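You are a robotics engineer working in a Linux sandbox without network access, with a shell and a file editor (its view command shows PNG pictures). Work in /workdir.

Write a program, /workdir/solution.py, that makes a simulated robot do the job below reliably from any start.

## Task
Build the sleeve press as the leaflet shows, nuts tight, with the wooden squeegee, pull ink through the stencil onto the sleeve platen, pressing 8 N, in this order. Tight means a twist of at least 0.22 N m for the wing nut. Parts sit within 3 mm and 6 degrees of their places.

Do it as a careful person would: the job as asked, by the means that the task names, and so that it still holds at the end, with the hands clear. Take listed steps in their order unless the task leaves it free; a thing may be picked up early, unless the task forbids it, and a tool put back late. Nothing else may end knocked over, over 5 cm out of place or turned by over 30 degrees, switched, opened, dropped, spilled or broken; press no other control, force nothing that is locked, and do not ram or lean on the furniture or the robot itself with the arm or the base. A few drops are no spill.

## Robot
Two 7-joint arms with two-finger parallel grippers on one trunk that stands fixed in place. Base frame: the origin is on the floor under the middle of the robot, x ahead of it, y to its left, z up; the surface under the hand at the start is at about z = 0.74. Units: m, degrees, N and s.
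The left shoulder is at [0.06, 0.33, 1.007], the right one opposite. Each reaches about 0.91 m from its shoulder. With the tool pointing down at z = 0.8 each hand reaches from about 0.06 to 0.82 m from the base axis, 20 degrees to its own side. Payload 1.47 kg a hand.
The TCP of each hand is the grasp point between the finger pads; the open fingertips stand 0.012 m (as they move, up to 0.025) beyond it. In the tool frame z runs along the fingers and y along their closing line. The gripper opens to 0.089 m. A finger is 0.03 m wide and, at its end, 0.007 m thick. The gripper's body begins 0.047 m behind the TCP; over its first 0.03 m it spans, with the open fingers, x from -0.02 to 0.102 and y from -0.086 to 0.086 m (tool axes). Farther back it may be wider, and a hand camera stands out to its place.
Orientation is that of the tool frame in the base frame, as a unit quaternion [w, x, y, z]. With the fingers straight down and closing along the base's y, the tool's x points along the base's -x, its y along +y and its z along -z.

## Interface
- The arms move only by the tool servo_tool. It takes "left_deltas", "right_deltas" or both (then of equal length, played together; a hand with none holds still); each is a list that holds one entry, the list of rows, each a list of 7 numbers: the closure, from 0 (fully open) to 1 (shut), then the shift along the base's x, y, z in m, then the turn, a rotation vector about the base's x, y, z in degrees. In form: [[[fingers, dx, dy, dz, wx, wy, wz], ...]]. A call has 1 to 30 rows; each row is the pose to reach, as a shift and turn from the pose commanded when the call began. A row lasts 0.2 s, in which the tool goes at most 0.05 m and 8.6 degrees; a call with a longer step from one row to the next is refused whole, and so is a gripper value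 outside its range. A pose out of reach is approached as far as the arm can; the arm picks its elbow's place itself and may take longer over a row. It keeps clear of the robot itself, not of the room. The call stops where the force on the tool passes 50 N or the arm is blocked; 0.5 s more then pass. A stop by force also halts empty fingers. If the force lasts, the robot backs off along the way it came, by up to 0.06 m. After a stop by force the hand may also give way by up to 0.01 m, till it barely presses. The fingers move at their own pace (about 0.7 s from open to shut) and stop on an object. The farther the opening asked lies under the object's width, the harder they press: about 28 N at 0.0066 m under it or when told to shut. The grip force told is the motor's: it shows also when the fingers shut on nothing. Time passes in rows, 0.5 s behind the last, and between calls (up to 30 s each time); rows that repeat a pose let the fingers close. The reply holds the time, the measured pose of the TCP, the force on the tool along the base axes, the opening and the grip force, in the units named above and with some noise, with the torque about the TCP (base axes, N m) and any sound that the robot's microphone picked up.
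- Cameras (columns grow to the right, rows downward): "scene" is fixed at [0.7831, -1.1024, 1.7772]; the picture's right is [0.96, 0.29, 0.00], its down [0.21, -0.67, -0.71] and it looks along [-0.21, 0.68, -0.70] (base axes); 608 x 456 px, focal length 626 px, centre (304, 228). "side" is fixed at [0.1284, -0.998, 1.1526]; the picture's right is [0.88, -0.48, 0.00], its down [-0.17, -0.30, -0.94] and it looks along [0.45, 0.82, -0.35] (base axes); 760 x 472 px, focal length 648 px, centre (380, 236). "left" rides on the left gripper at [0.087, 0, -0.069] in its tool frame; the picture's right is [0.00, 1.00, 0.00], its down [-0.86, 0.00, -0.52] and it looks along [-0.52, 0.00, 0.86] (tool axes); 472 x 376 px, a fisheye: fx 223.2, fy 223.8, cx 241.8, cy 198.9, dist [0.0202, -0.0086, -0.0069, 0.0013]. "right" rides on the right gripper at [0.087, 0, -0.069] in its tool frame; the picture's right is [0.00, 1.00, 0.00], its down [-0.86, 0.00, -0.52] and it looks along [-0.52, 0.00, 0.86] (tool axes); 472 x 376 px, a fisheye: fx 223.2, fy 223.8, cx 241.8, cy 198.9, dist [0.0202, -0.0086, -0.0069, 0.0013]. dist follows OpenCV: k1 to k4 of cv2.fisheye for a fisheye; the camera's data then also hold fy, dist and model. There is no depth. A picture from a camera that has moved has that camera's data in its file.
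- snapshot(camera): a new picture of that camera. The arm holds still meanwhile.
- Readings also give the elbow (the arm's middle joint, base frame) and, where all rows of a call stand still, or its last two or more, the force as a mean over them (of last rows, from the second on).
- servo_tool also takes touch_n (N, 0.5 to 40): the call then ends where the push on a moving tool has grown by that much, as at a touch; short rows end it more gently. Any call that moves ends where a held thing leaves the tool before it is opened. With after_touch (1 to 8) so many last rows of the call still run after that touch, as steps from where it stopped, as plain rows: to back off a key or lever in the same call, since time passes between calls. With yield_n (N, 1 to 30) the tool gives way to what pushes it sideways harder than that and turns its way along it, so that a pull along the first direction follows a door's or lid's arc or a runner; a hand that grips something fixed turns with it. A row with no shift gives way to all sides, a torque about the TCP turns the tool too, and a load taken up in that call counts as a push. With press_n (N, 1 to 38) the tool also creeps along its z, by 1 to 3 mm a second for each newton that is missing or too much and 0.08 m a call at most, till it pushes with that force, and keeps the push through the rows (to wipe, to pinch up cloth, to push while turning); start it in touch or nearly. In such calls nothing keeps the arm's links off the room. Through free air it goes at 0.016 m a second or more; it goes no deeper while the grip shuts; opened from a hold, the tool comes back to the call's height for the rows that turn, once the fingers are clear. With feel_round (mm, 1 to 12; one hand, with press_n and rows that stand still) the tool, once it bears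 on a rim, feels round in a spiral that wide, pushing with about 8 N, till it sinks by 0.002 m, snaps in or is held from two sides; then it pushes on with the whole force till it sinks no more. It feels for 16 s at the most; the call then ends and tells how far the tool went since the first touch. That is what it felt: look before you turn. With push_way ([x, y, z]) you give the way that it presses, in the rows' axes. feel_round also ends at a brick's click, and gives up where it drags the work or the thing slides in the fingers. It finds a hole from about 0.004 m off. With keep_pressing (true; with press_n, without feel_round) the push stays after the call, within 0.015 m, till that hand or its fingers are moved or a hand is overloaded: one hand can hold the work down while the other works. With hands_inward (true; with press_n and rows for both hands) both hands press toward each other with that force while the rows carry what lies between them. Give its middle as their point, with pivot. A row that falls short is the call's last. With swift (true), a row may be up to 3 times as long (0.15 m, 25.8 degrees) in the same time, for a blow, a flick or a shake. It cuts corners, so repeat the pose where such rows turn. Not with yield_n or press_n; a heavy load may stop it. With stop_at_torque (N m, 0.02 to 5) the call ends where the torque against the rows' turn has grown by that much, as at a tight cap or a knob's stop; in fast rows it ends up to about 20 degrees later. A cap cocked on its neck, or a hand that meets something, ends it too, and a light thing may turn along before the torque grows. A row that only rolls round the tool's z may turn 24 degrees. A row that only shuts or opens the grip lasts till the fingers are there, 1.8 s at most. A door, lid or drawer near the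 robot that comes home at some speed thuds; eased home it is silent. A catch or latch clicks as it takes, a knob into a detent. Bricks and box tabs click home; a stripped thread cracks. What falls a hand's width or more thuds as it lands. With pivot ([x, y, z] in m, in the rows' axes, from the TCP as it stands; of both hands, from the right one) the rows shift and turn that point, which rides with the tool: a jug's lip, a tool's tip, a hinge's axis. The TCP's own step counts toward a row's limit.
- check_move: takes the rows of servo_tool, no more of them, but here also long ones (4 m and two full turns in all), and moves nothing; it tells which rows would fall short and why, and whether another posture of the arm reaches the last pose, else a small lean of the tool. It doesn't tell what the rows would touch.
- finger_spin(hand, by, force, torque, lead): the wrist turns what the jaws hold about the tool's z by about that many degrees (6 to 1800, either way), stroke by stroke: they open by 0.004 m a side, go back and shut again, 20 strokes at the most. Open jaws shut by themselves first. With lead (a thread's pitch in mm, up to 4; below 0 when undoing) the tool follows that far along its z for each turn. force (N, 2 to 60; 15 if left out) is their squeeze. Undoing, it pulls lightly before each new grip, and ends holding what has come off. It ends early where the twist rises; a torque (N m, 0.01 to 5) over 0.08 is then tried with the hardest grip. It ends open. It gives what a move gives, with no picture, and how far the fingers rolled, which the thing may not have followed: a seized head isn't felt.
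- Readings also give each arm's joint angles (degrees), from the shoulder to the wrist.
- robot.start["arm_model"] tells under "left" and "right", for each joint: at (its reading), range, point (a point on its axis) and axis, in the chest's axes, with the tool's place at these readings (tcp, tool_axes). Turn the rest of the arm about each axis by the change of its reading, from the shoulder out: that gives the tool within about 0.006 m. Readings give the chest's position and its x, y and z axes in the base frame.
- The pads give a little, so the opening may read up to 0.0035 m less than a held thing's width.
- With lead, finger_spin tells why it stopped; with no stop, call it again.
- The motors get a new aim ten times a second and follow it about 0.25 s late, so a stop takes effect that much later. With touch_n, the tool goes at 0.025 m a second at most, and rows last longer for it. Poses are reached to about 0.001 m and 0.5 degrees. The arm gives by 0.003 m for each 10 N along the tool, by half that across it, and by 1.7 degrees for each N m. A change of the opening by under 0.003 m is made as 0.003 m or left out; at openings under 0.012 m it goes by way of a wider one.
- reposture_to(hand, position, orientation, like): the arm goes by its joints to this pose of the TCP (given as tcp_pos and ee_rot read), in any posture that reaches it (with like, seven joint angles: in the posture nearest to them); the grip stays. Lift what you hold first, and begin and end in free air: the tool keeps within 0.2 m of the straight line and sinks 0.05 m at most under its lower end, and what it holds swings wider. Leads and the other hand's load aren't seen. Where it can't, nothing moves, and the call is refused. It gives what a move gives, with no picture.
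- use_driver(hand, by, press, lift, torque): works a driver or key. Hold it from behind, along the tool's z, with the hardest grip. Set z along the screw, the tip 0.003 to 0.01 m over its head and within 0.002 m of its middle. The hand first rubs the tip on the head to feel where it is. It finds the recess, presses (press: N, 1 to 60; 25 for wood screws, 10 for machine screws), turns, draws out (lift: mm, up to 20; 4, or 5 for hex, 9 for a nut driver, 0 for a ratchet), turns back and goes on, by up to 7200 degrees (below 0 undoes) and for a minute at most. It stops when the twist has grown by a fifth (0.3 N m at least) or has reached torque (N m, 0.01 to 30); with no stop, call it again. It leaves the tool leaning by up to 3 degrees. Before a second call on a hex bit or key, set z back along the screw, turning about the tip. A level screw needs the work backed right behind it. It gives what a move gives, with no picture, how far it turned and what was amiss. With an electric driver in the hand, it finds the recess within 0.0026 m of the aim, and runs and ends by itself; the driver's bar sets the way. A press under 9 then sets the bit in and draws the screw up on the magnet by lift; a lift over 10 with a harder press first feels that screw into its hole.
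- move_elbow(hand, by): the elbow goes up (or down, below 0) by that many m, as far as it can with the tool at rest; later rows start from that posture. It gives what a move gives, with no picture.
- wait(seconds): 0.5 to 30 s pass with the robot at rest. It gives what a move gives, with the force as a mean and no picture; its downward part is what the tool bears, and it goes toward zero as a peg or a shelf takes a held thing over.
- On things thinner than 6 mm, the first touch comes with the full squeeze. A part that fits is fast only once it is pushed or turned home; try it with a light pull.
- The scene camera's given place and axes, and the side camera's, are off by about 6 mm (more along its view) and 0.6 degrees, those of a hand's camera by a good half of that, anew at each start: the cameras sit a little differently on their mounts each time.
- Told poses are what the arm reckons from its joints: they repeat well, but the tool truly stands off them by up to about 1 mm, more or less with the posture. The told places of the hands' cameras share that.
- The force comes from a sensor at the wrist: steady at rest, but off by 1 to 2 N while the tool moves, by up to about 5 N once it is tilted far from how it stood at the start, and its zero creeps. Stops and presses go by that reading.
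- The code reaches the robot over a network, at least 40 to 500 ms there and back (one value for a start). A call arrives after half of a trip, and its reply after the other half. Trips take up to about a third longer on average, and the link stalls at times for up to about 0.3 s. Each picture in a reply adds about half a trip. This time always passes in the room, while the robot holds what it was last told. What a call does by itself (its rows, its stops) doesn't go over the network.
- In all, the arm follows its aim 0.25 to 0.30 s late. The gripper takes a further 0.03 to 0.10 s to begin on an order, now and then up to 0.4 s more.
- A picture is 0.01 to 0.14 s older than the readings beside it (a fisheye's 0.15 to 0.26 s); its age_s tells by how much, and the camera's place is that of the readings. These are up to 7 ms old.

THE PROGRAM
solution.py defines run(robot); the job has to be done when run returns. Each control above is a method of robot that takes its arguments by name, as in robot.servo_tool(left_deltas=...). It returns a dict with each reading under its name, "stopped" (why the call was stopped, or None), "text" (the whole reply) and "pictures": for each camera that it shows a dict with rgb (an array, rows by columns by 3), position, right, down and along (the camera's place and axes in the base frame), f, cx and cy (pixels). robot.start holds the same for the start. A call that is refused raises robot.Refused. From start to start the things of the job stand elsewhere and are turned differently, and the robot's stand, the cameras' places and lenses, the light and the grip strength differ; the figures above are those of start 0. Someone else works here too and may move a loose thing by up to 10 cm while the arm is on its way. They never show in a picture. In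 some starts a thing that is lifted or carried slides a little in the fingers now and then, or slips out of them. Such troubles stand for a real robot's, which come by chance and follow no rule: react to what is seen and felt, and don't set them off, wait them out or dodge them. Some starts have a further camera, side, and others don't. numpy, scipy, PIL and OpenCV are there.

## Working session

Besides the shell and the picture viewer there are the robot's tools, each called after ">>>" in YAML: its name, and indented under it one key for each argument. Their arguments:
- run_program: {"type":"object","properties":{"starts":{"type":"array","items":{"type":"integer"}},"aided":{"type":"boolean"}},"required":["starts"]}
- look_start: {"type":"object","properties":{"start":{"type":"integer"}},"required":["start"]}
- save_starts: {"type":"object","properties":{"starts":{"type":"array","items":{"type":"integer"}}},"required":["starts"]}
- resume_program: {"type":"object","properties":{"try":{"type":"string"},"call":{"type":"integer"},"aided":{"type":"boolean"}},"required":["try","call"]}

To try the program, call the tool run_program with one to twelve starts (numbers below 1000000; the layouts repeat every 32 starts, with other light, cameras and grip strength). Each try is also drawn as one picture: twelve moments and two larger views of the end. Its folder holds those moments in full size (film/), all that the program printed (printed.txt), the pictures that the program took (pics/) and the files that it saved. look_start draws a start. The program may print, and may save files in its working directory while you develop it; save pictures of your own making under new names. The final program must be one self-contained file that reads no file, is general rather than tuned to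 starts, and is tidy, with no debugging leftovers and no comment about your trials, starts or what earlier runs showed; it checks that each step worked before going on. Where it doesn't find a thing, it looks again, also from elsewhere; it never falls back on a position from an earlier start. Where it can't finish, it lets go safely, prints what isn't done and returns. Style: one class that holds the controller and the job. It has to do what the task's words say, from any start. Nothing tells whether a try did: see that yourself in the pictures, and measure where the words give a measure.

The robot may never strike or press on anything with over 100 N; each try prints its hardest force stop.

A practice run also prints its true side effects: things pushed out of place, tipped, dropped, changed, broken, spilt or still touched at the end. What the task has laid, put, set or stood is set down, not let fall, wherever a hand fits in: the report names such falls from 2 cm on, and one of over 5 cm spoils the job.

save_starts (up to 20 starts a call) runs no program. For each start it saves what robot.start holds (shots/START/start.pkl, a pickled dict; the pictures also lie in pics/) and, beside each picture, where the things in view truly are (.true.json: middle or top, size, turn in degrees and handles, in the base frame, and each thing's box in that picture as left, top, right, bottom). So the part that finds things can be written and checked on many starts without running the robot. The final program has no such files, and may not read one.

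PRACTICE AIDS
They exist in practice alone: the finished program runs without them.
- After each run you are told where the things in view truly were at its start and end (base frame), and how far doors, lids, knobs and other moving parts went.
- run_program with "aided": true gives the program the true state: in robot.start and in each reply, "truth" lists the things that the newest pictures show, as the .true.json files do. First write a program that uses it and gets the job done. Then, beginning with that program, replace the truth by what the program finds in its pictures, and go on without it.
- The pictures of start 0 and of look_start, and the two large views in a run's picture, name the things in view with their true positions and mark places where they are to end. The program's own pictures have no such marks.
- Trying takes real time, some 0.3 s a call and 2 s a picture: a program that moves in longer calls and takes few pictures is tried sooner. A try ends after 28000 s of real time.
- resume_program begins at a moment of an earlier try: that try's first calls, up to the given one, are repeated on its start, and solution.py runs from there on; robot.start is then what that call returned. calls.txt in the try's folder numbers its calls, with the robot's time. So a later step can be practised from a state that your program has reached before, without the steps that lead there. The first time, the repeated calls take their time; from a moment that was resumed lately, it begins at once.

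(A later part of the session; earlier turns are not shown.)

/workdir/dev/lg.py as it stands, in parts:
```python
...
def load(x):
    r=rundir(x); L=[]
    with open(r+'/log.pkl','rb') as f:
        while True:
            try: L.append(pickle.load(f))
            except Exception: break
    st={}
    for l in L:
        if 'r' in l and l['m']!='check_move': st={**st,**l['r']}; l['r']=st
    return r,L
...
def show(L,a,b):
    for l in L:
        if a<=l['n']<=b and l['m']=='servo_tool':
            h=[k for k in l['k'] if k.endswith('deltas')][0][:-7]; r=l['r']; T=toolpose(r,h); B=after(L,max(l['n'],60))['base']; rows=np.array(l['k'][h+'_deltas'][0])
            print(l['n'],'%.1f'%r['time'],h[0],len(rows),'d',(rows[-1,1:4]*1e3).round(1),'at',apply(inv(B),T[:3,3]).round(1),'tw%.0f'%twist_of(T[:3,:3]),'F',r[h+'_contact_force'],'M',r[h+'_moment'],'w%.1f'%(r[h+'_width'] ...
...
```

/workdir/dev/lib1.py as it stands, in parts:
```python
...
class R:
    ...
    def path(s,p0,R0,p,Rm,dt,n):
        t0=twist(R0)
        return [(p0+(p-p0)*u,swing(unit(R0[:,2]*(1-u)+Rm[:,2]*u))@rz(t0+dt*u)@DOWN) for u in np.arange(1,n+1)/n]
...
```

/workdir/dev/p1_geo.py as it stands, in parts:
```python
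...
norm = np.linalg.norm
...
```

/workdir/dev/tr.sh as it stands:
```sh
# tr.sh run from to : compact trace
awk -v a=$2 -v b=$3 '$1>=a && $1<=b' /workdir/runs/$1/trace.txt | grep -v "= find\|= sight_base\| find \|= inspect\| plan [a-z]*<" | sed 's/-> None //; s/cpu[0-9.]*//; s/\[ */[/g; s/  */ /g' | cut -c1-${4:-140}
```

View /workdir/runs/041_start610/film.png

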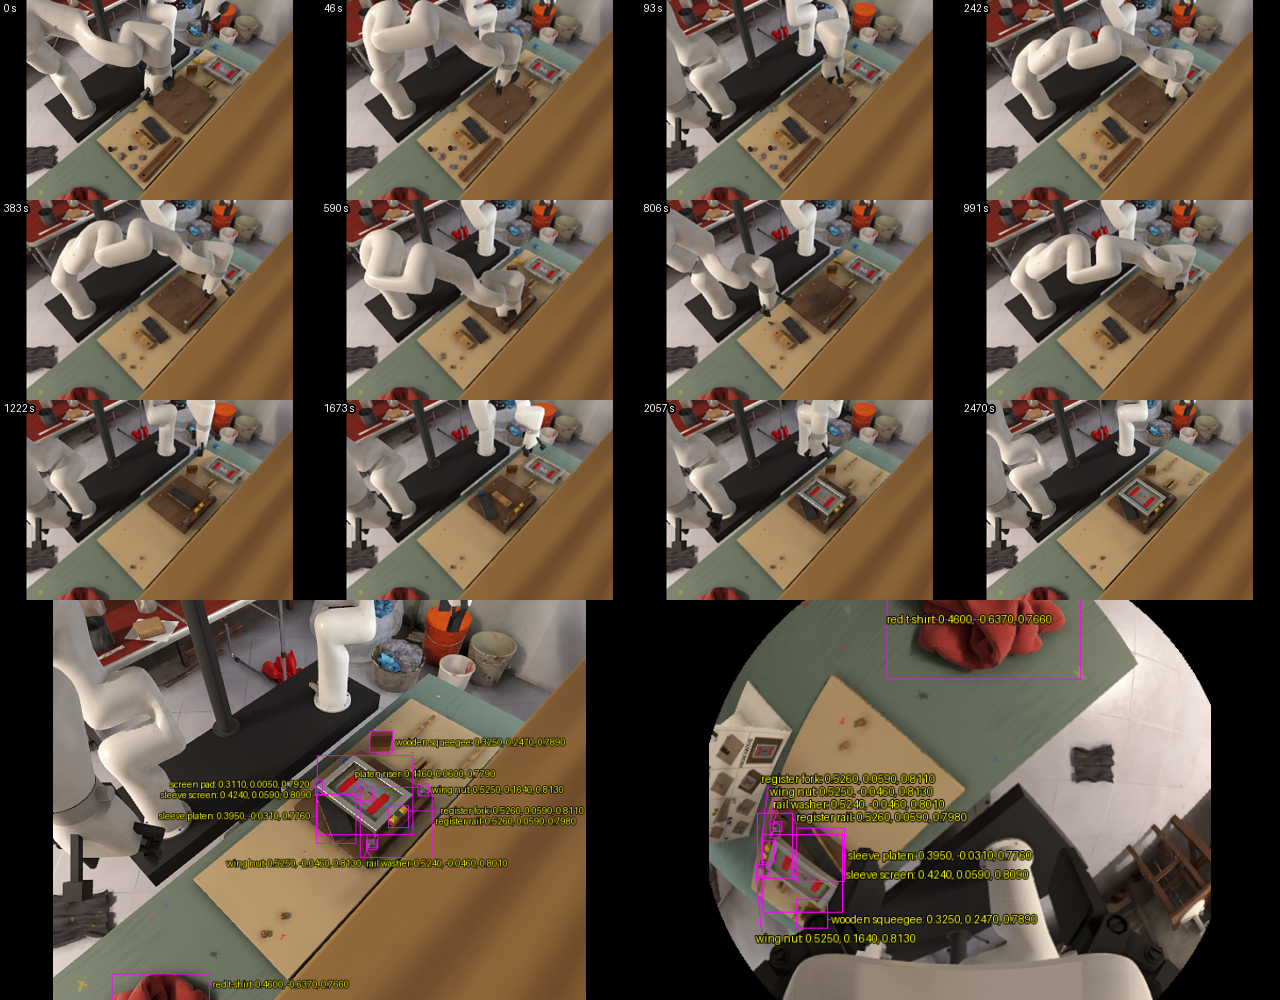

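```bash
cd /workdir/dev; cat > t74.py <<'EOF'
# truth track of one thing: t74.py run name
from lg import *
import sys
r,L=load(sys.argv[1]); last={}
for l in L:
    if l['m']=='snapshot':
        for t in l['r'].get('truth') or []:
            if sys.argv[2] in t['name']:
                k=t.get('id',t['name']); c=np.array(t['centre'])*1e3
                if k not in last or norm(c-last[k][0])>3: print(l['n'],'%.0f'%l['r']['time'],t['name'],c.round(0),t.get('turn'),t.get('tilt'),'prev seen',last.get(k,(0,0,0))[1:])
                last[k]=(c,l['n'],l['r']['time'])
EOF
python3 t74.py 041_start610 "sleeve platen"; python3 t74.py 041_start616 "press base"; bash tr.sh 041_start610 1180 1500 150 | head -90
```

```text
3 9 sleeve platen [ 429. -162.  758.] None 0 prev seen (0, 0)
634 1189 sleeve platen [415.  25. 848.] None 0 prev seen (627, 1175.1)
636 1191 sleeve platen [416.  94. 849.] None 0 prev seen (634, 1189.2)
645 1207 sleeve platen [415.  59. 793.] None 0 prev seen (636, 1191.3)
672 1259 sleeve platen [397.  20. 785.] None 21 prev seen (659, 1227.5)
735 1386 sleeve platen [395.  -6. 776.] None 0 prev seen (690, 1287.4)
795 1507 sleeve platen [394. -29. 776.] None 0 prev seen (753, 1413.7)
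3 9 press base [571.  10. 783.] None 0 prev seen (0, 0)
224 481 press base [537.   5. 783.] None 0 prev seen (167, 363.5)
1183.5 #630 = descend <8.2 -221.2 6.2|0> 6 -> -0.3 F [1. 0.5 0.9] M0.02 w64.8 <7.7 -220.8 5.9|0>
1185.0 #631 = grip 46 F [0.9 0.4 2.2] M0.03 w56.1 <7.9 -220.7 6.2|0>
1191.3 #636 refine <genexpr> moved [-0.2 0. 0. ] turn [0. -0. -0.2] sup 0.78 vs press base [-0.1 -0.7 0.2] t0
1191.3 #636 insert <-5.3 -0.0 41.2|0> 9 2.5
1195.2 #638 = descend <-5.3 -0.0 60.2|0> 0 -> 0.2 F [1.1 0.7 0.6] M0.02 w56.1 <-5.1 -0.4 60.4|0>
1202.1 #641 = sink 808.9 [1.2 0.7 0.7] -> 812.1 F [1.1 0.3 1.4] M0.01 w56.1 <-5.2 -0.2 41.9|0>
1203.5 #642 = grip 65 F [1.1 0.8 1.2] M0.02 w64.8 <-5.3 -0.1 41.8|0>
1203.5 #642 confirm platen<-5.0 -0.0 17.0|0> t0
1208.8 #647 refine <genexpr> moved [-0.4 -0.2 0. ] turn [0. -0. 0.] sup 0.73 vs press base [-0.5 -0.9 0.2] t0
1208.8 #647 refine confirm moved [0.3 0.2 1.5] turn [-2.1 0.3 0. ] sup 0.67 vs sleeve platen [0.8 0.3 1.7] t0
1208.8 #647 inspect pad<-192.9 367.2 -14.9|90> t90
1208.8 #647 park
1220.4 #654 refine fitted moved [-1. 0.3 -0.2] turn [0. -0. -1.6] sup 0.81 vs screen pad [-0.1 0.2 0.8] t90
1220.4 #654 refine fitted moved [-1.4 0.1 -0.2] turn [0. -0. -1.8] sup 0.79 vs screen pad [-1.5 -12.7 0.7] t90
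1220.4 #654 refine fitted moved [-1.3 0.6 -0. ] turn [-0. -0. -0.5] sup 0.41 vs screen pad [-0.2 -6.4 6.5] t90
1220.4 #654 locate pad ['<-192.0 367.2 -15.0|90> 0.92+0.81']
1220.4 #655 = plan -> plan(grasp(left w30 l-20 g1) stage><-131.5 405.3 10.7|46> c4.4) F [0. 0.1 -0.1] M-0.01 w88.7 
1220.4 #655 pick pad<-192.0 367.2 -15.0|90> t90 grasp(left w30 l-20 g1)
1227.5 #659 refine pick moved [-0.3 1. 1.1] turn [0. 0. -0.3] sup 0.81 vs screen pad [-0.4 1.2 1.2] t90
1236.5 #662 = descend <-191.0 381.0 8.6|20> 9 -> 1.0 F [0.5 0.5 1.6] M-0.04 w38.7 <-190.8 381.2 9.6|20>
1239.5 #664 = grip 20 F [0.2 0.3 0.8] M-0.02 w26.4 <-190.8 381.0 10.7|20>
1241.3 #665 set_down <-131.5 405.3 10.7|46>
1251.5 #668 = descend <-131.5 405.3 5.7|46> 10 -> 5.7 F [1.4 -0.7 2. ] M-0.10 w26.0 <-131.2 405.5 11.4|46>
1252.9 #669 = grip 39 F [1.3 -0.6 1.7] M-0.12 w38.7 <-131.2 405.5 11.4|46>
1254.9 #670 inspect pad<-123.3 388.1 -11.2|24> t24
1263.5 #676 refine fitted moved [-0. -0.1 0.5] turn [0. 0. -1.6] sup 0.86 vs screen pad [0.5 0.3 1.1] t0
1263.5 #676 refine fitted moved [-0.1 0.6 0.2] turn [0. 0. -1.6] sup 0.30 vs screen pad [-6.4 1.4 -6.4] t0
1263.5 #676 refine fitted moved [0.2 0.3 0.3] turn [0. 0. 0.7] sup 0.34 vs screen pad [6.5 -2.1 -6. ] t0
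1263.5 #676 refine fitted moved [0.9 -0.9 -0.1] turn [-0. 0. 3.9] sup 0.21 vs sleeve screen [-38.5 -46.5 -1.9] t0
1263.5 #676 refine fitted moved [0.4 -1.2 -1.5] turn [-2. 1.6 0.7] sup 0.16 vs sleeve screen [-39.3 -46.5 -1.9] t0
1263.5 #676 refine fitted moved [0.4 0.1 -0.1] turn [-0. 0. 4.4] sup 0.20 vs sleeve screen [-30.5 -35.8 -1.9] t0
1263.5 #676 refine fitted moved [-0.8 0.8 0.1] turn [-0.1 -0.1 -1. ] sup 0.15 vs sleeve screen [-31.9 -34.8 -0.8] t0
1263.5 #676 refine fitted moved [-0.1 -0.8 -0. ] turn [0. -0. -1.8] sup 0.21 vs sleeve screen [-37.1 -40.2 6.9] t0
1263.5 #676 refine fitted moved [0.2 -1.1 -1.8] turn [-1.1 1.6 -1.2] sup 0.20 vs sleeve screen [-36.1 -40.5 3.6] t0
1263.5 #676 refine fitted moved [0.1 -0.9 -0.1] turn [0. -0. -0.6] sup 0.22 vs sleeve screen [-28. -31.1 6.8] t0
1263.5 #676 refine fitted moved [0.2 -0.4 -0.9] turn [0.8 -0.4 -0.6] sup 0.22 vs sleeve screen [-27.4 -31.4 4. ] t0
1263.5 #676 refine fitted moved [-0.5 0.9 0.2] turn [0. -0. -0.6] sup 0.22 vs sleeve screen [-36.2 -44.9 4.9] t0
1263.5 #676 refine fitted moved [0.3 -0.3 -2.1] turn [2.4 2.7 0.6] sup 0.23 vs sleeve screen [-36.1 -45.3 10.3] t0
1263.5 #676 locate pad ['<-124.3 390.9 -18.0|0> 0.90+0.86', '<17.9 326.6 -3.0|90> 0.59+0.21']
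1263.5 #677 = plan -> plan(grasp(left w30 l0 g0) fit><-110.0 -55.0 33.3|0> c0.0) F [-0.2 0.2 0. ] M-0.01 w88.3 
1263.5 #677 pick pad<-124.3 390.9 -18.0|0> t0 grasp(left w30 l0 g0)
1270.6 #681 refine pick moved [0.1 -0.4 0.8] turn [0. 0. 0.3] sup 0.85 vs screen pad [0.5 -0.1 1.5] t0
1278.1 #684 = descend <-124.2 390.5 15.3|0> 6 -> -1.1 F [0.3 0.3 -0.4] M0.00 w38.7 <-123.9 390.2 14.2|0>
1279.5 #685 = grip 20 F [0.4 0.1 -0.2] M0.00 w29.5 <-123.8 390.2 14.3|0>
1287.4 #690 refine <genexpr> moved [0.1 1.2 -0. ] turn [-0. -0. 0.1] sup 0.90 vs press base [-0.4 0.2 0.2] t0
1287.4 #690 insert <-109.6 -55.0 33.3|0> 12 9
1291.8 #692 = descend <-109.6 -55.0 52.6|0> 0 -> -0.6 F [0.1 -0.3 -0.9] M0.01 w29.5 <-109.6 -54.4 52.0|0>
1295.6 #695 = sink 800.9 [0. -0.2 -0.2] -> 821.6 F [0.2 -0.2 0.2] M0.00 w29.5 <-110.1 -55.0 51.4|0>
1299.8 #697 = feel_round <-110.1 -55.0 51.4|0> 2.1 1.8 -> False F [-0.2 0. 1. ] M0.00 w29.5 <-111.7 -54.2 49.7|0>
1301.2 #698 = sink 800.9 [0. -0.2 -0.2] -> 819.8 F [-0.2 -0.5 0.3] M-0.01 w29.5 <-110.9 -55.0 49.6|0>
1309.0 #701 = feel_round <-110.1 -55.0 51.4|0> 2.7 2.2 -> False F [0.3 -0.4 -0.5] M0.00 w29.5 <-108.7 -52.2 46.9|1>
1312.3 #703 = sink 800.9 [0. -0.2 -0.2] -> 814.4 F [-0.1 -0.3 0.2] M0.00 w29.5 <-108.4 -53.0 44.2|1>
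1320.1 #706 = feel_round <-108.4 -53.0 44.2|1> 2.1 1.8 -> False F [2. -0.1 3.2] M0.00 w29.5 <-110.3 -52.7 44.2|0>
1322.6 #708 = sink 800.9 [0. -0.2 -0.2] -> 814.5 F [0.2 0. 0.7] M0.00 w29.5 <-110.5 -52.7 44.3|0>
1333.7 #712 = feel_round <-108.4 -53.0 44.2|1> 2.7 2.2 -> False F [0.4 0.9 4.4] M0.00 w29.5 <-109.3 -54.3 44.1|1>
1334.9 #713 = sink 800.9 [0. -0.2 -0.2] -> 814.4 F [0.4 0. 0.5] M0.00 w29.5 <-109.4 -54.1 44.2|1>
1342.1 #716 = feel_round <-108.4 -53.0 44.2|1> 3.4 2.6 -> True F [-0.4 -0.4 0.6] M-0.01 w29.5 <-108.3 -52.0 44.1|1>
1343.5 #717 = sink 800.9 [0. -0.2 -0.2] -> 814.3 F [0.2 -0.1 0. ] M0.00 w29.5 <-108.1 -52.1 44.1|0>
1367.7 #725 = feel_round <-108.4 -53.0 44.2|1> 4.0 3.0 -> False F [1.1 2.7 7. ] M0.03 w29.5 <-112.0 -51.8 44.2|1>
1370.2 #727 = sink 800.9 [0. -0.2 -0.2] -> 814.5 F [0.7 -0.3 0.5] M0.00 w29.5 <-113.0 -51.6 44.3|1>
1370.2 #727 !! insert it does not go down
1370.2 #727 SETBACK pad it does not go down
1380.3 #731 = descend <-123.0 389.3 11.3|0> 9 -> 3.1 F [0.1 -0.3 0.5] M0.00 w29.5 <-122.3 389.4 14.4|1>
1381.9 #732 = grip 39 F [0.1 -0.4 0.3] M0.00 w39.1 <-122.3 389.4 14.4|1>
1383.9 #733 untangle
1383.9 #733 inspect pad<-122.4 389.4 -18.9|1> t1
1390.0 #739 refine fitted moved [-0. 0. 0.4] turn [0. -0. -0.] sup 0.87 vs screen pad [0. 0.4 0.9] t0
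1390.0 #739 refine fitted moved [-0.1 -0.3 -0.1] turn [-0. 0. 0.8] sup 0.32 vs screen pad [-7.4 0.3 -7.3] t0
1390.0 #739 refine fitted moved [0.2 0.2 0.3] turn [-0. 0. -0.3] sup 0.32 vs screen pad [-1.2 -6.1 -6.8] t0
1390.0 #739 refine fitted moved [0. -0.3 -0.1] turn [0. 0. -4.4] sup 0.26 vs sleeve screen [-47.4 -28.1 -2.4] t0
1390.0 #739 refine fitted moved [-0.2 -0.8 0. ] turn [0. -0. -0.7] sup 0.19 vs sleeve screen [-47.7 -37.2 -1.8] t0
1390.0 #739 refine fitted moved [0. -0.5 -0.4] turn [-0.1 -1.3 -0.7] sup 0.18 vs sleeve screen [-46.7 -37.2 -4.5] t0
1390.0 #739 refine fitted moved [-0.1 -1.2 0. ] turn [0. -0. -0.5] sup 0.19 vs sleeve screen [-47.9 -26.9 7. ] t0
1390.0 #739 refine fitted moved [0.4 -0.3 0.1] turn [-0. 0. 0.4] sup 0.18 vs sleeve screen [-48.3 -37.3 7. ] t0
1390.0 #739 refine fitted moved [0.1 0.2 0.7] turn [1.8 -1. 0.4] sup 0.20 vs sleeve screen [-48.9 -36.9 8.6] t0
1390.0 #739 locate pad ['<-122.9 390.1 -18.0|0> 0.91+0.87', '<18.2 325.1 -3.0|90> 0.58+0.26']
1390.0 #740 = plan -> plan(grasp(left w30 l0 g0) fit><-110.0 -55.0 33.3|0> c0.0) F [0.3 0. -0.3] M-0.01 w88.7 
1390.0 #740 pick pad<-122.9 390.1 -18.0|0> t0 grasp(left w30 l0 g0)
1396.5 #744 refine pick moved [-0. -0.4 0.4] turn [0. 0. -0.9] sup 0.82 vs screen pad [-0. -0. 1.] t0
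1404.5 #747 = descend <-122.9 389.7 15.3|0> 6 -> 0.3 F [-0.1 -0.1 0.3] M-0.01 w38.7 <-122.6 389.4 15.6|0>
1406.0 #748 = grip 20 F [-0.1 -0.2 0.4] M0.00 w29.1 <-122.6 389.4 15.6|0>
1413.7 #753 refine <genexpr> moved [0.2 -0.2 -0. ] turn [0. -0. 0.] sup 0.87 vs press base [-0.2 0. 0.2] t0
1413.7 #753 insert <-109.8 -54.9 33.3|0> 12 9
1418.1 #755 = descend <-109.8 -54.9 52.6|0> 0 -> -0.0 F [0.3 0. 0.3] M-0.01 w29.1 <-109.5 -54.6 52.5|0>
1423.0 #758 = sink 800.9 [0.4 0.2 -0.2] -> 815.6 F [0. 0. 0.7] M-0.01 w29.1 <-109.5 -55.0 45.4|0>
1430.5 #761 = feel_round <-109.5 -55.0 45.4|0> 2.1 1.8 -> False F [-1.6 -0.4 4.3] M-0.03 w29.1 <-108.0 -56.8 45.2|0>
1433.0 #763 = sink 800.9 [0.4 0.2 -0.2] -> 815.5 F [0.4 0.2 0.5] M0.00 w29.1 <-107.8 -56.5 45.3|0>
1444.1 #767 = feel_round <-109.5 -55.0 45.4|0> 2.7 2.2 -> False F [1. 1.7 4.6] M0.01 w29.1 <-110.0 -55.4 45.3|0>
1446.5 #769 = sink 800.9 [0.4 0.2 -0.2] -> 815.5 F [0.3 0.3 1.1] M-0.01 w29.1 <-110.0 -55.3 45.3|0>
1463.2 #775 = feel_round <-109.5 -55.0 45.4|0> 3.4 2.6 -> False F [-1. -1.5 5.3] M-0.02 w29.1 <-106.6 -56.3 45.2|0>
```

```bash
cd /workdir/dev; python3 - <<'EOF'
from lg import *
r,L=load('041_start610')
for l in L:
    if 659<=l['n']<=672 and l['m'] in('servo_tool','snapshot'):
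        s=l['r']; print(l['n'],l['m'][:4],s['time'],'L',np.round(np.array(s['left_tcp_pos'])*1e3),np.round(np.array(s['left_elbow'])*1e3),'R',np.round(np.array(s['right_tcp_pos'])*1e3),[x for x in('thud','knock','click') if x in s['text']])
EOF
bash tr.sh 041_start616 330 560 150 | grep -v "refine fitted" | cut -c1-135
```

```text
659 snap 1227.5 L [196. 443. 871.] [-188.  373. 1165.] R [ 330. -470. 1082.] []
660 serv 1229.4 L [231. 441. 871.] [-162.  408. 1190.] R [ 330. -470. 1082.] []
661 serv 1233.6 L [230. 440. 788.] [-113.  428. 1229.] R [ 330. -470. 1082.] []
662 serv 1236.5 L [231. 441. 780.] [-106.  433. 1232.] R [ 330. -470. 1082.] []
663 serv 1237.5 L [231. 441. 781.] [-107.  433. 1231.] R [ 330. -470. 1082.] []
664 serv 1239.5 L [231. 441. 781.] [-107.  433. 1231.] R [ 330. -470. 1082.] []
665 serv 1241.3 L [231. 441. 838.] [-147.  412. 1205.] R [ 330. -470. 1082.] []
666 serv 1246.9 L [290. 465. 826.] [-187.  493.  974.] R [ 330. -470. 1082.] []
667 serv 1249.3 L [290. 464. 786.] [-187.  491.  968.] R [ 330. -470. 1082.] []
668 serv 1251.5 L [290. 465. 782.] [-187.  492.  968.] R [ 330. -470. 1082.] []
669 serv 1252.9 L [290. 465. 782.] [-187.  492.  968.] R [ 330. -470. 1082.] []
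670 serv 1254.9 L [290. 464. 871.] [-186.  496.  986.] R [ 330. -470. 1082.] []
671 serv 1259.3 L [223. 500. 867.] [-188.  398. 1156.] R [ 330. -470. 1082.] []
672 snap 1259.3 L [223. 500. 867.] [-188.  398. 1156.] R [ 330. -470. 1082.] []
 333.1 #152 locate rail ['<187.0 -277.8 -19.9|5> 0.87+0.71']
 333.1 #153 = plan -> plan(grasp(right w38 l7 g0) fit><105.0 -2.6 46.4|7> c1.5) F [-0.4 -0.1 -0.3] M0.00 w88.7 
 333.1 #153 pick rail<187.0 -277.8 -19.9|5> t5 grasp(right w38 l7 g0)
 340.3 #157 refine pick moved [-0.4 -0.1 0.9] turn [0. -0.1 -0. ] sup 0.69 vs register rail [-0.6 1.4 0.3] t5
 350.4 #160 = descend <186.2 -278.5 8.6|3> 6 -> 0.4 F [-0.2 0. 0.3] M0.00 w47.5 <186.0 -278.7 9.0|3>
 352.0 #161 = grip 28 F [-0.3 0. 0.6] M-0.01 w38.0 <186.2 -278.6 9.2|3>
 363.5 #167 refine <genexpr> moved [1.5 0.6 -0. ] turn [0. -0. 0.2] sup 0.64 vs press base [0. 0.7 -0.1] t0
 363.5 #167 insert <105.0 -2.6 46.4|7> 26 3
 368.3 #170 = descend <105.0 -2.6 84.8|7> 0 -> 0.5 F [-0.4 0.1 -0.8] M0.00 w38.0 <104.7 -2.9 85.3|7>
 375.6 #173 = sink 813.8 [0.2 0.3 -0.6] -> 837.0 F [-0.7 0.9 0.8] M0.01 w38.0 <105.1 -2.1 67.1|7>
 383.5 #176 = feel_round <105.1 -2.1 67.1|7> 1.3 1.8 -> False F [-2.2 1.1 -0.3] M-0.28 w38.0 <104.3 -2.6 65.1|7>
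 394.7 #183 = sink 813.8 [0.2 0.3 -0.6] -> 831.8 F [-1.4 -0.1 -0.1] M-0.22 w38.0 <104.1 -2.6 61.9|7>
 399.2 #185 = feel_round <104.1 -2.6 61.9|7> 1.3 1.8 -> False F [-3.2 -0.6 1. ] M-0.23 w38.0 <104.6 -2.7 60.2|7>
 404.1 #188 = sink 813.8 [0.2 0.3 -0.6] -> 829.0 F [-0.4 -0.1 0.2] M-0.04 w38.0 <104.3 -2.8 59.1|7>
 412.1 #191 = feel_round <104.3 -2.8 59.1|7> 1.3 1.8 -> False F [-2.2 -2.3 0.6] M-0.25 w38.0 <104.5 -2.8 56.8|7>
 415.2 #193 = sink 813.8 [0.2 0.3 -0.6] -> 826.3 F [-0.1 -1.2 -0.4] M-0.17 w38.0 <104.2 -2.7 56.4|7>
 419.8 #195 = feel_round <104.2 -2.7 56.4|7> 1.3 1.8 -> False F [-0.1 -1.4 -0.2] M-0.27 w38.0 <104.3 -2.5 54.6|7>
 426.1 #199 = sink 813.8 [0.2 0.3 -0.6] -> 821.6 F [-0.8 -0.8 0.9] M-0.21 w38.0 <104.4 -2.6 51.7|7>
 434.5 #202 = feel_round <104.4 -2.6 51.7|7> 1.3 1.8 -> False F [0.7 0.4 3.5] M-0.34 w38.0 <104.3 -2.7 51.6|7>
 436.2 #203 = sink 813.8 [0.2 0.3 -0.6] -> 821.5 F [-0.4 -0.2 1.1] M-0.29 w38.0 <104.4 -2.7 51.6|7>
 444.2 #206 = feel_round <104.4 -2.6 51.7|7> 1.7 2.2 -> False F [-5.1 -1.7 4.1] M-0.59 w38.0 <104.6 -2.9 51.5|7>
 447.2 #208 = sink 813.8 [0.2 0.3 -0.6] -> 821.5 F [-0.1 0.3 0.6] M-0.29 w38.0 <104.4 -2.9 51.6|7>
 455.5 #211 = feel_round <104.4 -2.6 51.7|7> 2.1 2.6 -> True F [-1.8 0. 1. ] M-0.19 w38.0 <104.5 -3.7 51.8|7>
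 458.4 #213 = sink 813.8 [0.2 0.3 -0.6] -> 821.7 F [-1.4 0.4 0.6] M-0.15 w38.0 <104.4 -3.7 51.8|7>
 468.8 #217 = feel_round <104.4 -2.6 51.7|7> 2.5 3.0 -> False F [-2.7 -0.7 4.9] M-0.78 w38.3 <104.5 -3.9 51.7|7>
 471.8 #219 = sink 813.8 [0.2 0.3 -0.6] -> 821.6 F [-1.8 0.6 1.1] M-0.59 w38.3 <104.5 -3.9 51.7|7>
 471.8 #219 !! insert it does not go down
 471.8 #219 SETBACK rail it does not go down
 475.9 #221 SETBACK getting clear stopped in row 5 (right hand): the held thing left the tool; the commanded pose is now the measured o
 477.4 #222 = grip 47 F [-0.4 0.4 0.4] M0.00 w46.8 <-52.5 -2.8 111.0|7>
 477.4 #222 untangle
 477.4 #222 inspect rail<-52.5 -0.4 82.5|0> t0
 486.2 #228 locate rail ['<18.2 59.5 12.0|6> 0.81+0.63']
 486.2 #228 inspect rail<18.2 59.5 12.0|6> t6
 486.2 #228 park
 501.2 #235 locate rail ['<-8.1 30.3 10.7|5> 0.70+0.69']
 501.2 #236 = plan -> plan(grasp(left w38 l0 g0) fit><105.0 20.0 44.7|0> c0.9) F [0.2 0.5 0. ] M0.01 w88.7 
 501.2 #236 pick rail<-8.1 30.3 10.7|5> t5 grasp(left w38 l0 g0)
 510.4 #240 refine pick moved [-0.4 0. 0. ] turn [0. 0. -0.2] sup 0.70 vs register rail [0.7 0.5 0.1] t5
 516.2 #242 = descend <-24.4 14.9 35.6|5> 6 -> 12.3 F [-0.7 0.6 1.4] M-0.02 w47.2 <-23.9 14.5 47.9|5>
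 516.2 #242 !! pick something is in the way of the fingers
 516.2 #242 SETBACK rail something is in the way of the fingers
 518.2 #243 untangle
 518.2 #243 inspect rail<-8.5 30.4 10.7|5> t5
 527.1 #249 locate rail ['<-8.5 30.4 10.7|5> 0.71+0.70']
 527.1 #250 = plan -> plan(grasp(left w38 l0 g0) fit><105.0 20.0 44.7|0> c0.7) F [0.1 0.1 0.2] M-0.01 w88.7 
 527.1 #250 pick rail<-8.5 30.4 10.7|5> t5 grasp(left w38 l0 g0)
 535.9 #254 refine pick moved [0.1 -0.1 -0.3] turn [-0. 0. -0.2] sup 0.69 vs register rail [0.8 0.4 -0.2] t5
 541.8 #256 = descend <-24.2 14.7 35.6|5> 6 -> 12.2 F [-0.7 0.6 1.7] M-0.02 w46.4 <-22.8 14.1 47.8|5>
 541.8 #256 !! pick something is in the way of the fingers
 541.8 #256 SETBACK rail something is in the way of the fingers
 543.7 #257 untangle
 543.7 #257 survey
 558.4 #265 park
```

```bash
cd /workdir/dev; cat > t75.py <<'EOF'
# displacements of things with no hand near
from lg import *
import sys
n=0
for d in sorted(glob.glob('/workdir/runs/0[234]*_*')):
    if not os.path.exists(d+'/log.pkl'): continue
    try: r,L=load(d.split('/')[-1])
    except Exception as e: continue
    if len(L)<600 or not any(l['m']=='snapshot' and l['r'].get('truth') for l in L[:60]): continue
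    n+=1; last={}; tcp=[]
    for l in L:
        if 'r' not in l or l['m']=='check_move': continue
        s=l['r']
        tcp.append((l['n'],[np.array(s[h+'_tcp_pos'])*1e3 for h in('left','right') if h+'_tcp_pos' in s]))
        if l['m']!='snapshot': continue
        for t in s.get('truth') or []:
            k=t.get('id',t['name']); c=np.array(t['centre'])*1e3
            if 'press base' in t['name']: B=c
            if k in last and norm(c-last[k][0])>12 and 'shirt' not in t['name']:
                c0,n0,t0=last[k]; P=np.array([p for m,ps in tcp if m>=n0 for p in ps])
                near=min(norm((P-c0)*[1,1,2],axis=1).min(),norm((P-c)*[1,1,2],axis=1).min())
                if near>130+60*('screen' in t['name'] or 'rail' in t['name'] or 'base' in t['name']): print(d[14:].replace('_start',' '),t['name'],'t%.0f-%.0f'%(t0,s['time']),'z %.0f>%.0f'%(c0[2],c[2]),'by %.0f'%norm((c-c0)[:2]),'near %.0f'%near,'ONBASE' if max(abs(c0-B)[:2])<130 else '')
            last[k]=(c,l['n'],s['time'])
print(n,'runs')
EOF
timeout 550 python3 t75.py 2>&1 | cut -c1-90 | tail -90
```

```text
Traceback (most recent call last):
  File "/workdir/dev/t75.py", line 22, in <module>
    if near>130+60*('screen' in t['name'] or 'rail' in t['name'] or 'base' in t['name']): 
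                                                                                          
NameError: name 'B' is not defined
```

```bash
cd /workdir/dev; python3 - <<'EOF'
from lg import *
r,L=load('041_start616'); show(L,217,222)
for l in L:
    if l['n'] in(220,221) and l['m']=='servo_tool': print((np.array(l['k']['right_deltas'][0])[:7,1:4]*1e3).round().tolist()); print(l['r']['text'][:300])
for l in L:
    if l['m']=='snapshot' and l['n'] in (157,165,167,224):
        print(l['n'],[(t['name'],t['centre'],t.get('yaw'),t.get('tilt')) for t in l['r']['truth'] if 'register rail' in t['name']], [k for k in l['r']['truth'][0]])
EOF
```

```text
217 468.8 r 8 d [ 2.9 -0.6  0. ] at [104.5  -3.9  51.7] tw91 F [-2.7, -0.7, 4.9] M [-0.07, 0.03, -0.78] w38.3 q7 -55  []
218 470.0 r 1 d [-0.4 -0.1  0. ] at [104.5  -3.9  51.7] tw91 F [-2.7, -0.8, 5.0] M [-0.1, 0.06, -0.76] w38.3 q7 -55  []
219 471.8 r 7 d [ 0.   0.  -7.8] at [104.5  -3.9  51.7] tw91 F [-1.8, 0.6, 1.1] M [-0.02, -0.05, -0.59] w38.3 q7 -55 stopped in row 4 (right hand): the force on t []
220 473.8 r 5 d [ 0.  0. 49.] at [102.1  -3.9  91.4] tw94 F [-1.6, 0.2, -13.8] M [-0.04, -0.08, 0.24] w38.0 q7 -58  []
221 475.9 r 24 d [  83.1 -275.5  -28.3] at [-52.5  -2.9 110.9] tw92 F [-0.8, 0.4, 0.8] M [-0.06, -0.11, -0.02] w27.5 q7 -48 stopped in row 5 (right hand): the held thing []
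222 477.4 r 2 d [0. 0. 0.] at [-52.5  -2.8 111. ] tw92 F [-0.4, 0.4, 0.4] M [-0.07, -0.05, 0.0] w46.8 q7 -48  []
[[0.0, 0.0, 3.0], [0.0, 0.0, 8.0], [0.0, 0.0, 16.0], [0.0, 0.0, 30.0], [0.0, 0.0, 49.0]]
time: 473.8
left_tcp_pos: [0.3306, 0.4697, 1.0818]
left_ee_rot: [0.002, 0.925, 0.381, 0.001]
left_contact_force: [0.2, 0.5, -0.1]
left_moment: [-0.09, 0.03, 0.0]
left_width: 0.0887
left_grip_force: 0.0
left_joint angles: [-50.2, -35.7, 15.8, 128.4, 9.4, 86.3, 7.0]
left_elbow: [-0.0121, 0.221, 1.2741
[[-22.0, -0.0, 5.0], [-45.0, -0.0, 9.0], [-90.0, -0.0, 9.0], [-135.0, -1.0, 9.0], [-180.0, -1.0, 9.0], [-225.0, -1.0, 9.0], [-247.0, -1.0, 5.0]]
time: 475.9
left_tcp_pos: [0.3303, 0.4696, 1.0819]
left_ee_rot: [0.002, 0.925, 0.381, 0.001]
left_contact_force: [0.1, 0.3, 0.0]
left_moment: [-0.06, 0.04, 0.0]
left_width: 0.0887
left_grip_force: 0.1
left_joint angles: [-50.2, -35.7, 15.9, 128.4, 9.4, 86.3, 7.0]
left_elbow: [-0.0121, 0.221, 1.2741]
157 [('register rail', [0.758, -0.269, 0.761], 3.0, 5)] ['name', 'centre', 'size', 'yaw', 'tilt', 'foot_top_z']
165 [('register rail', [0.704, 0.007, 0.847], 90.0, 1)] ['name', 'centre', 'size', 'yaw', 'tilt', 'foot_top_z']
167 [('register rail', [0.64, 0.01, 0.846], 90.0, 1)] ['name', 'centre', 'size', 'yaw', 'tilt', 'foot_top_z']
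224 [('register rail', [0.561, 0.04, 0.791], 45.0, 5)] ['name', 'centre', 'size', 'yaw', 'tilt', 'foot_top_z']
```

```bash
cd /workdir/dev; sed -i "s/    n+=1; last={}; tcp=\[\]/    n+=1; last={}; tcp=[]; B=np.zeros(3)/" t75.py; python3 - <<'EOF'
s=open('t75.py').read()
s=s.replace("""            k=t.get('id',t['name']); c=np.array(t['centre'])*1e3
""","""            k=t['name']; c=np.array(t['centre'])*1e3
            if any(x in k for x in('spacer','washer','nut','pad')):
                seen=last.setdefault('_'+k,[]); 
                if len(seen)<2 and all(norm(c-o[0])>12 for o in seen): seen.append((c,l['n'],s['time'])); continue
                others=[np.array(u['centre'])*1e3 for u in s['truth'] if u['name']==k and u is not t]
                free=[i for i,o in enumerate(seen) if not any(norm(o[0]-x)<5 for x in others)] or [0]
                i=min(free,key=lambda i:norm(c-seen[i][0])); last[k]=seen[i]; seen[i]=(c,l['n'],s['time'])
                if norm(c-last[k][0])>115: continue
""")
open('t75.py','w').write(s)
EOF
timeout 570 python3 t75.py 2>&1 | cut -c1-90 > /tmp/moves.txt; wc -l /tmp/moves.txt; tail -1 /tmp/moves.txt; grep ONBASE /tmp/moves.txt | head -40; awk '{print $3,$4}' /tmp/moves.txt | sort | uniq -c
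```

```text
26 /tmp/moves.txt
124 runs
026 10 rail spacer t804-858 z 779>779 by 17 near 209 ONBASE
026 10 register rail t804-858 z 798>798 by 13 near 208 ONBASE
026 10 register fork t804-858 z 812>812 by 13 near 208 ONBASE
026 20 rail spacer t537-578 z 779>779 by 14 near 213 ONBASE
026 20 rail spacer t792-864 z 779>779 by 18 near 254 ONBASE
026 20 rail spacer t792-864 z 779>779 by 19 near 207 ONBASE
026 20 register rail t792-864 z 798>798 by 18 near 197 ONBASE
026 20 register fork t792-864 z 812>812 by 18 near 194 ONBASE
026 21 rail spacer t616-659 z 779>779 by 16 near 212 ONBASE
026 21 register rail t616-659 z 798>798 by 13 near 209 ONBASE
026 21 register fork t616-659 z 812>812 by 13 near 207 ONBASE
026 5 rail spacer t597-651 z 779>779 by 18 near 209 ONBASE
026 5 register rail t597-651 z 798>798 by 13 near 207 ONBASE
026 5 register fork t597-651 z 812>812 by 13 near 207 ONBASE
026 8 rail spacer t700-757 z 779>779 by 12 near 213 ONBASE
026 8 rail spacer t838-901 z 779>779 by 19 near 210 ONBASE
026 8 rail spacer t838-901 z 779>779 by 16 near 256 ONBASE
026 8 register rail t838-901 z 798>798 by 17 near 202 ONBASE
041 610 sleeve platen t1228-1259 z 793>785 by 43 near 424 ONBASE
      1  
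      1 press leaflet
      9 rail spacer
      4 register fork
      5 register rail
      1 sleeve platen
      3 wing nut
      2 wooden squeegee
```

```bash
cd /workdir/dev; grep -v "^026" /tmp/moves.txt; cat > t76.py <<'EOF'
# single things that moved while no hand was low near them (and not carried)
from lg import *
n=0
for d in sorted(glob.glob('/workdir/runs/0[234]*_*')):
    if not os.path.exists(d+'/log.pkl') or d[14:17] in('026','031','033','034'): continue
    try: r,L=load(d.split('/')[-1])
    except Exception as e: continue
    if len(L)<600 or not any(l['m']=='snapshot' and l['r'].get('truth') for l in L[:60]): continue
    n+=1; last={}; tcp=[]
    for l in L:
        if 'r' not in l or l['m']=='check_move': continue
        s=l['r']
        tcp.append((l['n'],[[*np.array(s[h+'_tcp_pos'])*1e3,s[h+'_grip_force']] for h in('left','right') if h+'_tcp_pos' in s]))
        if l['m']!='snapshot': continue
        for t in s.get('truth') or []:
            k=t['name']; c=np.array(t['centre'])*1e3
            if 'shirt' in k or 'leaflet' in k: continue
            if any(x in k for x in('spacer','washer','nut','pad')):
                seen=last.setdefault('_'+k,[])
                if len(seen)<2 and all(norm(c-o[0])>12 for o in seen): seen.append((c,l['n'],s['time'])); continue
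                others=[np.array(u['centre'])*1e3 for u in s['truth'] if u['name']==k and u is not t]
                free=[i for i,o in enumerate(seen) if not any(norm(o[0]-x)<5 for x in others)] or [0]
                i=min(free,key=lambda i:norm(c-seen[i][0])); last[k]=seen[i]; seen[i]=(c,l['n'],s['time'])
            if k in last and 15<norm(c-last[k][0])<115:
                c0,n0,t0=last[k]; P=np.array([p for m,ps in tcp if m>=n0 for p in ps]); R=max(t['size'])*500
                dd=norm((P[:,:3]-c0)[:,:2],axis=1)
                if not np.any((dd<R+50)&((P[:,2]<c0[2]+62)|(P[:,3]>5))): print(d[14:].replace('_start',' '),k,'t%.0f-%.0f'%(t0,s['time']),'z %.0f>%.0f'%(c0[2],c[2]),'by %.0f'%norm((c-c0)[:2]),'near %.0f'%dd.min())
            last[k]=(c,l['n'],s['time'])
print(n,'runs')
EOF
timeout 570 python3 t76.py 2>&1 | cut -c1-90 | tail -60
```

```text
024 0 wooden squeegee t200-216 z 789>782 by 26 near 396 
024 0 wooden squeegee t216-218 z 782>782 by 39 near 399 
024 0 press leaflet t200-742 z 873>818 by 261 near 165 
028 321 wing nut t596-598 z 9>6 by 17 near 2052 
031 422 wing nut t39-58 z 760>750 by 27 near 377 
033 454 wing nut t50-71 z 760>750 by 27 near 377 
041 610 sleeve platen t1228-1259 z 793>785 by 43 near 424 ONBASE
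124 runs
024 0 wooden squeegee t200-216 z 789>782 by 26 near 362
024 0 wooden squeegee t216-218 z 782>782 by 39 near 336
028 321 wing nut t596-598 z 9>6 by 17 near 1124
041 610 sleeve platen t1228-1259 z 793>785 by 43 near 424
041 616 rail spacer t364-481 z 779>779 by 40 near 106
041 616 rail spacer t364-481 z 779>779 by 30 near 102
91 runs
```

```bash
cd /workdir; grep -H SETBACK runs/04[01]_*/trace.txt runs/039_*/trace.txt runs/03[56]_*/trace.txt | grep -v "616\|603\|start479\|start48[012]" | sed 's/runs\///; s/_start/ /; s/\/trace.txt://; s/SETBACK//; s/stopped in row [0-9]* ([a-z]* hand)://; s/; the comm.*//; s/  */ /g' | awk '{k=$1" "$2; $1="";$2="";$4=""; a[k]=a[k]" |"$0} END{for(k in a) print k, a[k]}' | sort | sed 's/  */ /g' | cut -c1-260
```

```text
035 467 | 210.9 spacer the held thing left the tool | 604.7 nut the held thing left the tool | 774.2 nut the nut does not run down | 811.2 nut it is fast already
035 4671113.5 | #613 the grip missed
035 4671564.3 | #864 the held thing left the tool
035 468 | 438.0 nut the held thing left the tool
035 469 | 217.9 spacer the grip missed | 838.5 nut the held thing left the tool
035 4691240.7 | #679 the held thing left the tool
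035 472 | 742.8 nut the held thing left the tool
035 4721559.1 | #872 it does not go down
035 474 | 202.4 spacer the hand does not get there | 245.0 spacer the hand does not get there
035 475 | 696.8 nut it is not where it was
035 476 | 555.3 nut the held thing left the tool
035 4761289.6 | #682 the held thing left the tool
035 4761328.6 | #708 the held thing left the tool
035 4771099.5 | #547 there is no room for the fingers
035 4771124.9 | #560 there is no room for the fingers
035 4771491.2 | #751 there is no room for the fingers
035 4771512.9 | #764 there is no room for the fingers
035 4781123.2 | #661 there is no room for the fingers
036 391 | 567.4 nut it found no way there; nothing moved
036 467 | 536.0 nut the grip missed | 568.0 nut the grip missed | 596.5 nut the grip missed | 675.7 nut it lies awkwardly | 704.2 nut the held thing left the tool
036 4671540.1 | #865 the grip missed
036 474 | 284.1 rail it does not sit in its place
036 483 | 278.5 rail the held thing left the tool
036 484 | 159.3 spacer the held thing left the tool
036 485 | 140.8 spacer the held thing left the tool
036 486 | 179.2 spacer it is not where it was
039 513 | 286.6 spacer the grip missed
039 5131826.7 | #940 something is in the way
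039 520 | 231.8 spacer it does not go down
039 5201181.4 | #670 the held thing left the tool
039 5201657.1 | #957 it does not go down
039 521 | 226.3 spacer the held thing left the tool | 864.8 nut the held thing left the tool | 881.0 nut there is no room for the fingers | 894.8 nut there is no room for the fingers | 981.8 nut there is no room for the fingers
039 5211007.1 | #504 there is no room for the fingers
039 5211032.6 | #516 there is no room for the fingers
039 5231600.8 | #877 it does not go down
039 524 | 221.7 spacer it does not go down | 607.6 nut the held thing left the tool
039 5241226.1 | #647 the held thing left the tool
039 5241702.1 | #918 the held thing left the tool
039 5241889.5 | #1019 it does not go down
039 538 | 313.7 rail it does not sit in its place
039 5381261.6 | #663 the held thing left the tool
039 5381276.8 | #676 there is no room for the fingers
039 5381289.8 | #681 there is no room for the fingers
039 5381738.7 | #923 the held thing left the tool
039 5381879.6 | #992 it does not go down
039 5411348.0 | #827 the held thing left the tool
039 5411522.5 | #926 it does not go down
039 5421094.4 | #646 there is no room for the fingers
039 5421444.8 | #856 it does not go down
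039 5431439.3 | #847 it does not go down
039 553 | 329.9 rail it does not go down
040 579 | 217.6 spacer the held thing left the tool | 306.7 rail the held thing left the tool | 343.3 rail the held thing left the tool | 379.0 rail the held thing left the tool | 886.9 nut the held thing left the tool
040 5791624.8 | #925 it does not go down
040 585 | 202.2 spacer the grip missed
040 5851514.9 | #877 something is in the way
040 5871427.9 | #839 something is in the way
040 588 | 715.6 nut the held thing left the tool
040 5881461.1 | #869 something is in the way
040 593 | 198.8 spacer it does not go down
040 5941022.8 | #577 the grip missed
040 5941047.6 | #596 the grip missed
040 595 | 478.1 nut there is no room for the fingers | 793.3 nut there is no room for the fingers | 814.7 nut there is no room for the fingers
040 5971171.1 | #555 the grip missed
040 605 | 657.3 nut the held thing left the tool | 998.8 fork it does not go down
040 6051521.0 | #905 something is in the way
041 6081104.3 | #571 something is in the way of the fingers
041 6101370.2 | #727 it does not go down
041 6101491.8 | #787 it does not go down
041 6101815.7 | #966 the print is not whole
041 6101885.6 | #1001 the print is not whole
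041 6101956.5 | #1036 the print is not whole
041 6102041.4 | #1076 the held thing left the tool
041 6102102.7 | #1107 the print is not whole
041 6102177.8 | #1142 the print is not whole
041 6102250.8 | #1177 the print is not whole
041 6102368.4 | #1230 the print is not whole
041 6102440.9 | #1265 the print is not whole
041 6131082.3 | #636 something is in the way of the fingers
041 6221011.1 | #563 the held thing left the tool
041 627 | 452.6 nut there is no room for the fingers | 745.4 nut there is no room for the fingers | 764.0 nut there is no room for the fingers
041 635 | 264.6 spacer the grip missed | 735.8 nut the held thing left the tool
041 637 | 455.1 nut DROP | 462.9 nut it is not where it was | 567.9 nut the held thing left the tool | 648.1 nut the held thing left the tool | 904.0 nut it is not where it was
041 6371105.4 | #617 it is not to be seen
041 6371177.4 | #641 it is not where it was
041 6371350.9 | #709 it is not where it was
041 6371504.4 | #785 something is in the way of the fingers
041 6371755.3 | #915 the grip missed
```

```bash
cd /workdir/dev; python3 - <<'EOF'
from lg import *
import re
for run,t,name in (('041_start608',1104.3,'platen riser'),('041_start613',1082.3,'sleeve platen'),('041_start635',264.6,'spacer'),('040_start585',202.2,'spacer'),('039_start513',286.6,'spacer'),('040_start597',1171.1,'pad'),('035_start469',217.9,'spacer'),('036_start486',179.2,'spacer'),('035_start475',696.8,'nut'),('036_start474',284.1,'register rail'),('039_start538',313.7,'register rail'),('039_start553',329.9,'register rail')):
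    r,L=load(run); S=[l for l in L if l['m']=='snapshot']
    f=lambda l:[(np.round(np.array(x['centre'])*1e3).astype(int).tolist(),x['yaw'],x['tilt']) for x in l['r']['truth'] if name in x['name']]
    a=[l for l in S if l['r']['time']<=t-.1 and f(l)][-1]; b=[l for l in S if l['r']['time']>t and f(l)][0]
    print(run[-3:],name,'%.0f'%a['r']['time'],f(a),'%.0f'%b['r']['time'],f(b))
EOF
bash tr.sh 039_start553 280 420 130 | grep -v "refine fitted" | grep "sink\|SETB\|insert\|refine\|locate" | head -30
```

```text
608 platen riser 1098 [([521, -387, 761], -90.0, 0)] 1108 [([595, -421, 761], -91.0, 0)]
613 sleeve platen 1075 [([571, -248, 758], -90.0, 0)] 1086 [([635, -266, 758], -90.0, 0)]
635 spacer 254 [([525, -195, 779], -150.0, 0), ([303, -279, 761], -100.0, 0)] 268 [([525, -195, 779], -150.0, 0), ([308, -346, 761], -98.0, 0)]
585 spacer 192 [([375, -327, 761], 94.0, 0), ([626, -44, 779], -78.0, 0)] 206 [([436, -277, 761], 98.0, 0), ([626, -44, 779], -78.0, 0)]
513 spacer 275 [([676, -95, 779], -102.0, 0), ([452, -192, 761], -118.0, 180)] 296 [([676, -95, 779], -102.0, 0), ([452, -276, 761], -117.0, 180)]
597 pad 1158 [([496, 249, 767], -2.0, 90), ([518, 303, 767], -81.0, 90)] 1176 [([496, 249, 767], -2.0, 90), ([518, 303, 767], -81.0, 90)]
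469 spacer 207 [([597, -248, 761], -141.0, 0), ([676, 165, 779], -64.0, 0)] 222 [([647, -211, 761], -146.0, 0), ([676, 165, 779], -64.0, 0)]
486 spacer 177 [([325, -2, 749], -87.0, 90), ([626, -45, 779], 147.0, 0)] 184 [([325, -2, 749], -87.0, 90), ([626, -45, 779], 147.0, 0)]
475 nut 695 [([526, -195, 813], 166.0, 0), ([470, -282, 760], 18.0, 90)] 700 [([526, -195, 813], 166.0, 0), ([470, -282, 760], 18.0, 90)]
474 register rail 283 [([676, -16, 808], 90.0, 13)] 296 [([676, -16, 808], 90.0, 13)]
538 register rail 311 [([677, 40, 808], -90.0, 13)] 321 [([677, 40, 808], -90.0, 13)]
553 register rail 275 [([591, 60, 853], -90.0, 1)] 347 [([647, -244, 762], -90.0, 0)]
 287.7 #150 = sink 812.0 [-0.4 -0.4 -0.7] -> 836.1 F [-0.5 0. -0.5] M-0.02 w38.0 <104.2 0.6 66.3|0>
 298.4 #156 = sink 812.0 [-0.4 -0.4 -0.7] -> 827.3 F [-0.3 -0.7 0.1] M0.00 w38.0 <104.1 0.4 57.5|1>
 308.3 #161 = sink 812.0 [-0.4 -0.4 -0.7] -> 826.4 F [-0.6 -0.3 1.5] M0.00 w38.0 <104.0 0.1 56.6|1>
 318.0 #166 = sink 812.0 [-0.4 -0.4 -0.7] -> 826.3 F [-0.2 -2.3 1.4] M-0.14 w38.0 <103.8 0.6 56.5|0>
 324.5 #170 = sink 812.0 [-0.4 -0.4 -0.7] -> 826.3 F [-2.1 -3.3 1.7] M0.02 w38.0 <104.1 0.7 56.5|0>
 329.9 #173 = sink 812.0 [-0.4 -0.4 -0.7] -> 826.3 F [0.2 -0.6 0.9] M0.00 w38.0 <104.3 0.8 56.5|0>
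 329.9 #173 !! insert it does not go down
 329.9 #173 SETBACK rail it does not go down
 350.9 #185 locate rail ['<125.2 -304.5 -18.0|0> 0.78+0.80']
 358.2 #190 refine pick moved [-0.3 -0. 0.6] turn [0. -0. -0.2] sup 0.58 vs register rail [0.9 0. 1. ] t0
 373.9 #199 refine <genexpr> moved [0.5 0.3 -0. ] turn [-0. -0. 0.] sup 0.70 vs press base [1.4 -0.6 -0.2] t0
 373.9 #199 insert <105.0 -0.3 44.7|0> 26 3
 382.8 #204 = sink 812.0 [0.1 -0.7 -0.2] -> 840.9 F [0. -0.4 0.8] M0.02 w38.0 <105.1 -0.3 71.1|0>
 389.3 #208 = sink 812.0 [0.1 -0.7 -0.2] -> 838.2 F [-0.4 -1. -0.8] M0.00 w38.0 <104.2 0.8 68.4|0>
 405.7 #219 = sink 812.0 [0.1 -0.7 -0.2] -> 827.0 F [-0.3 -0.5 0.2] M0.03 w38.0 <104.3 -0.6 57.2|0>
 418.2 #225 = sink 812.0 [0.1 -0.7 -0.2] -> 815.0 F [-0.7 -0.7 0.1] M0.00 w38.0 <104.4 -0.7 45.2|1>
```

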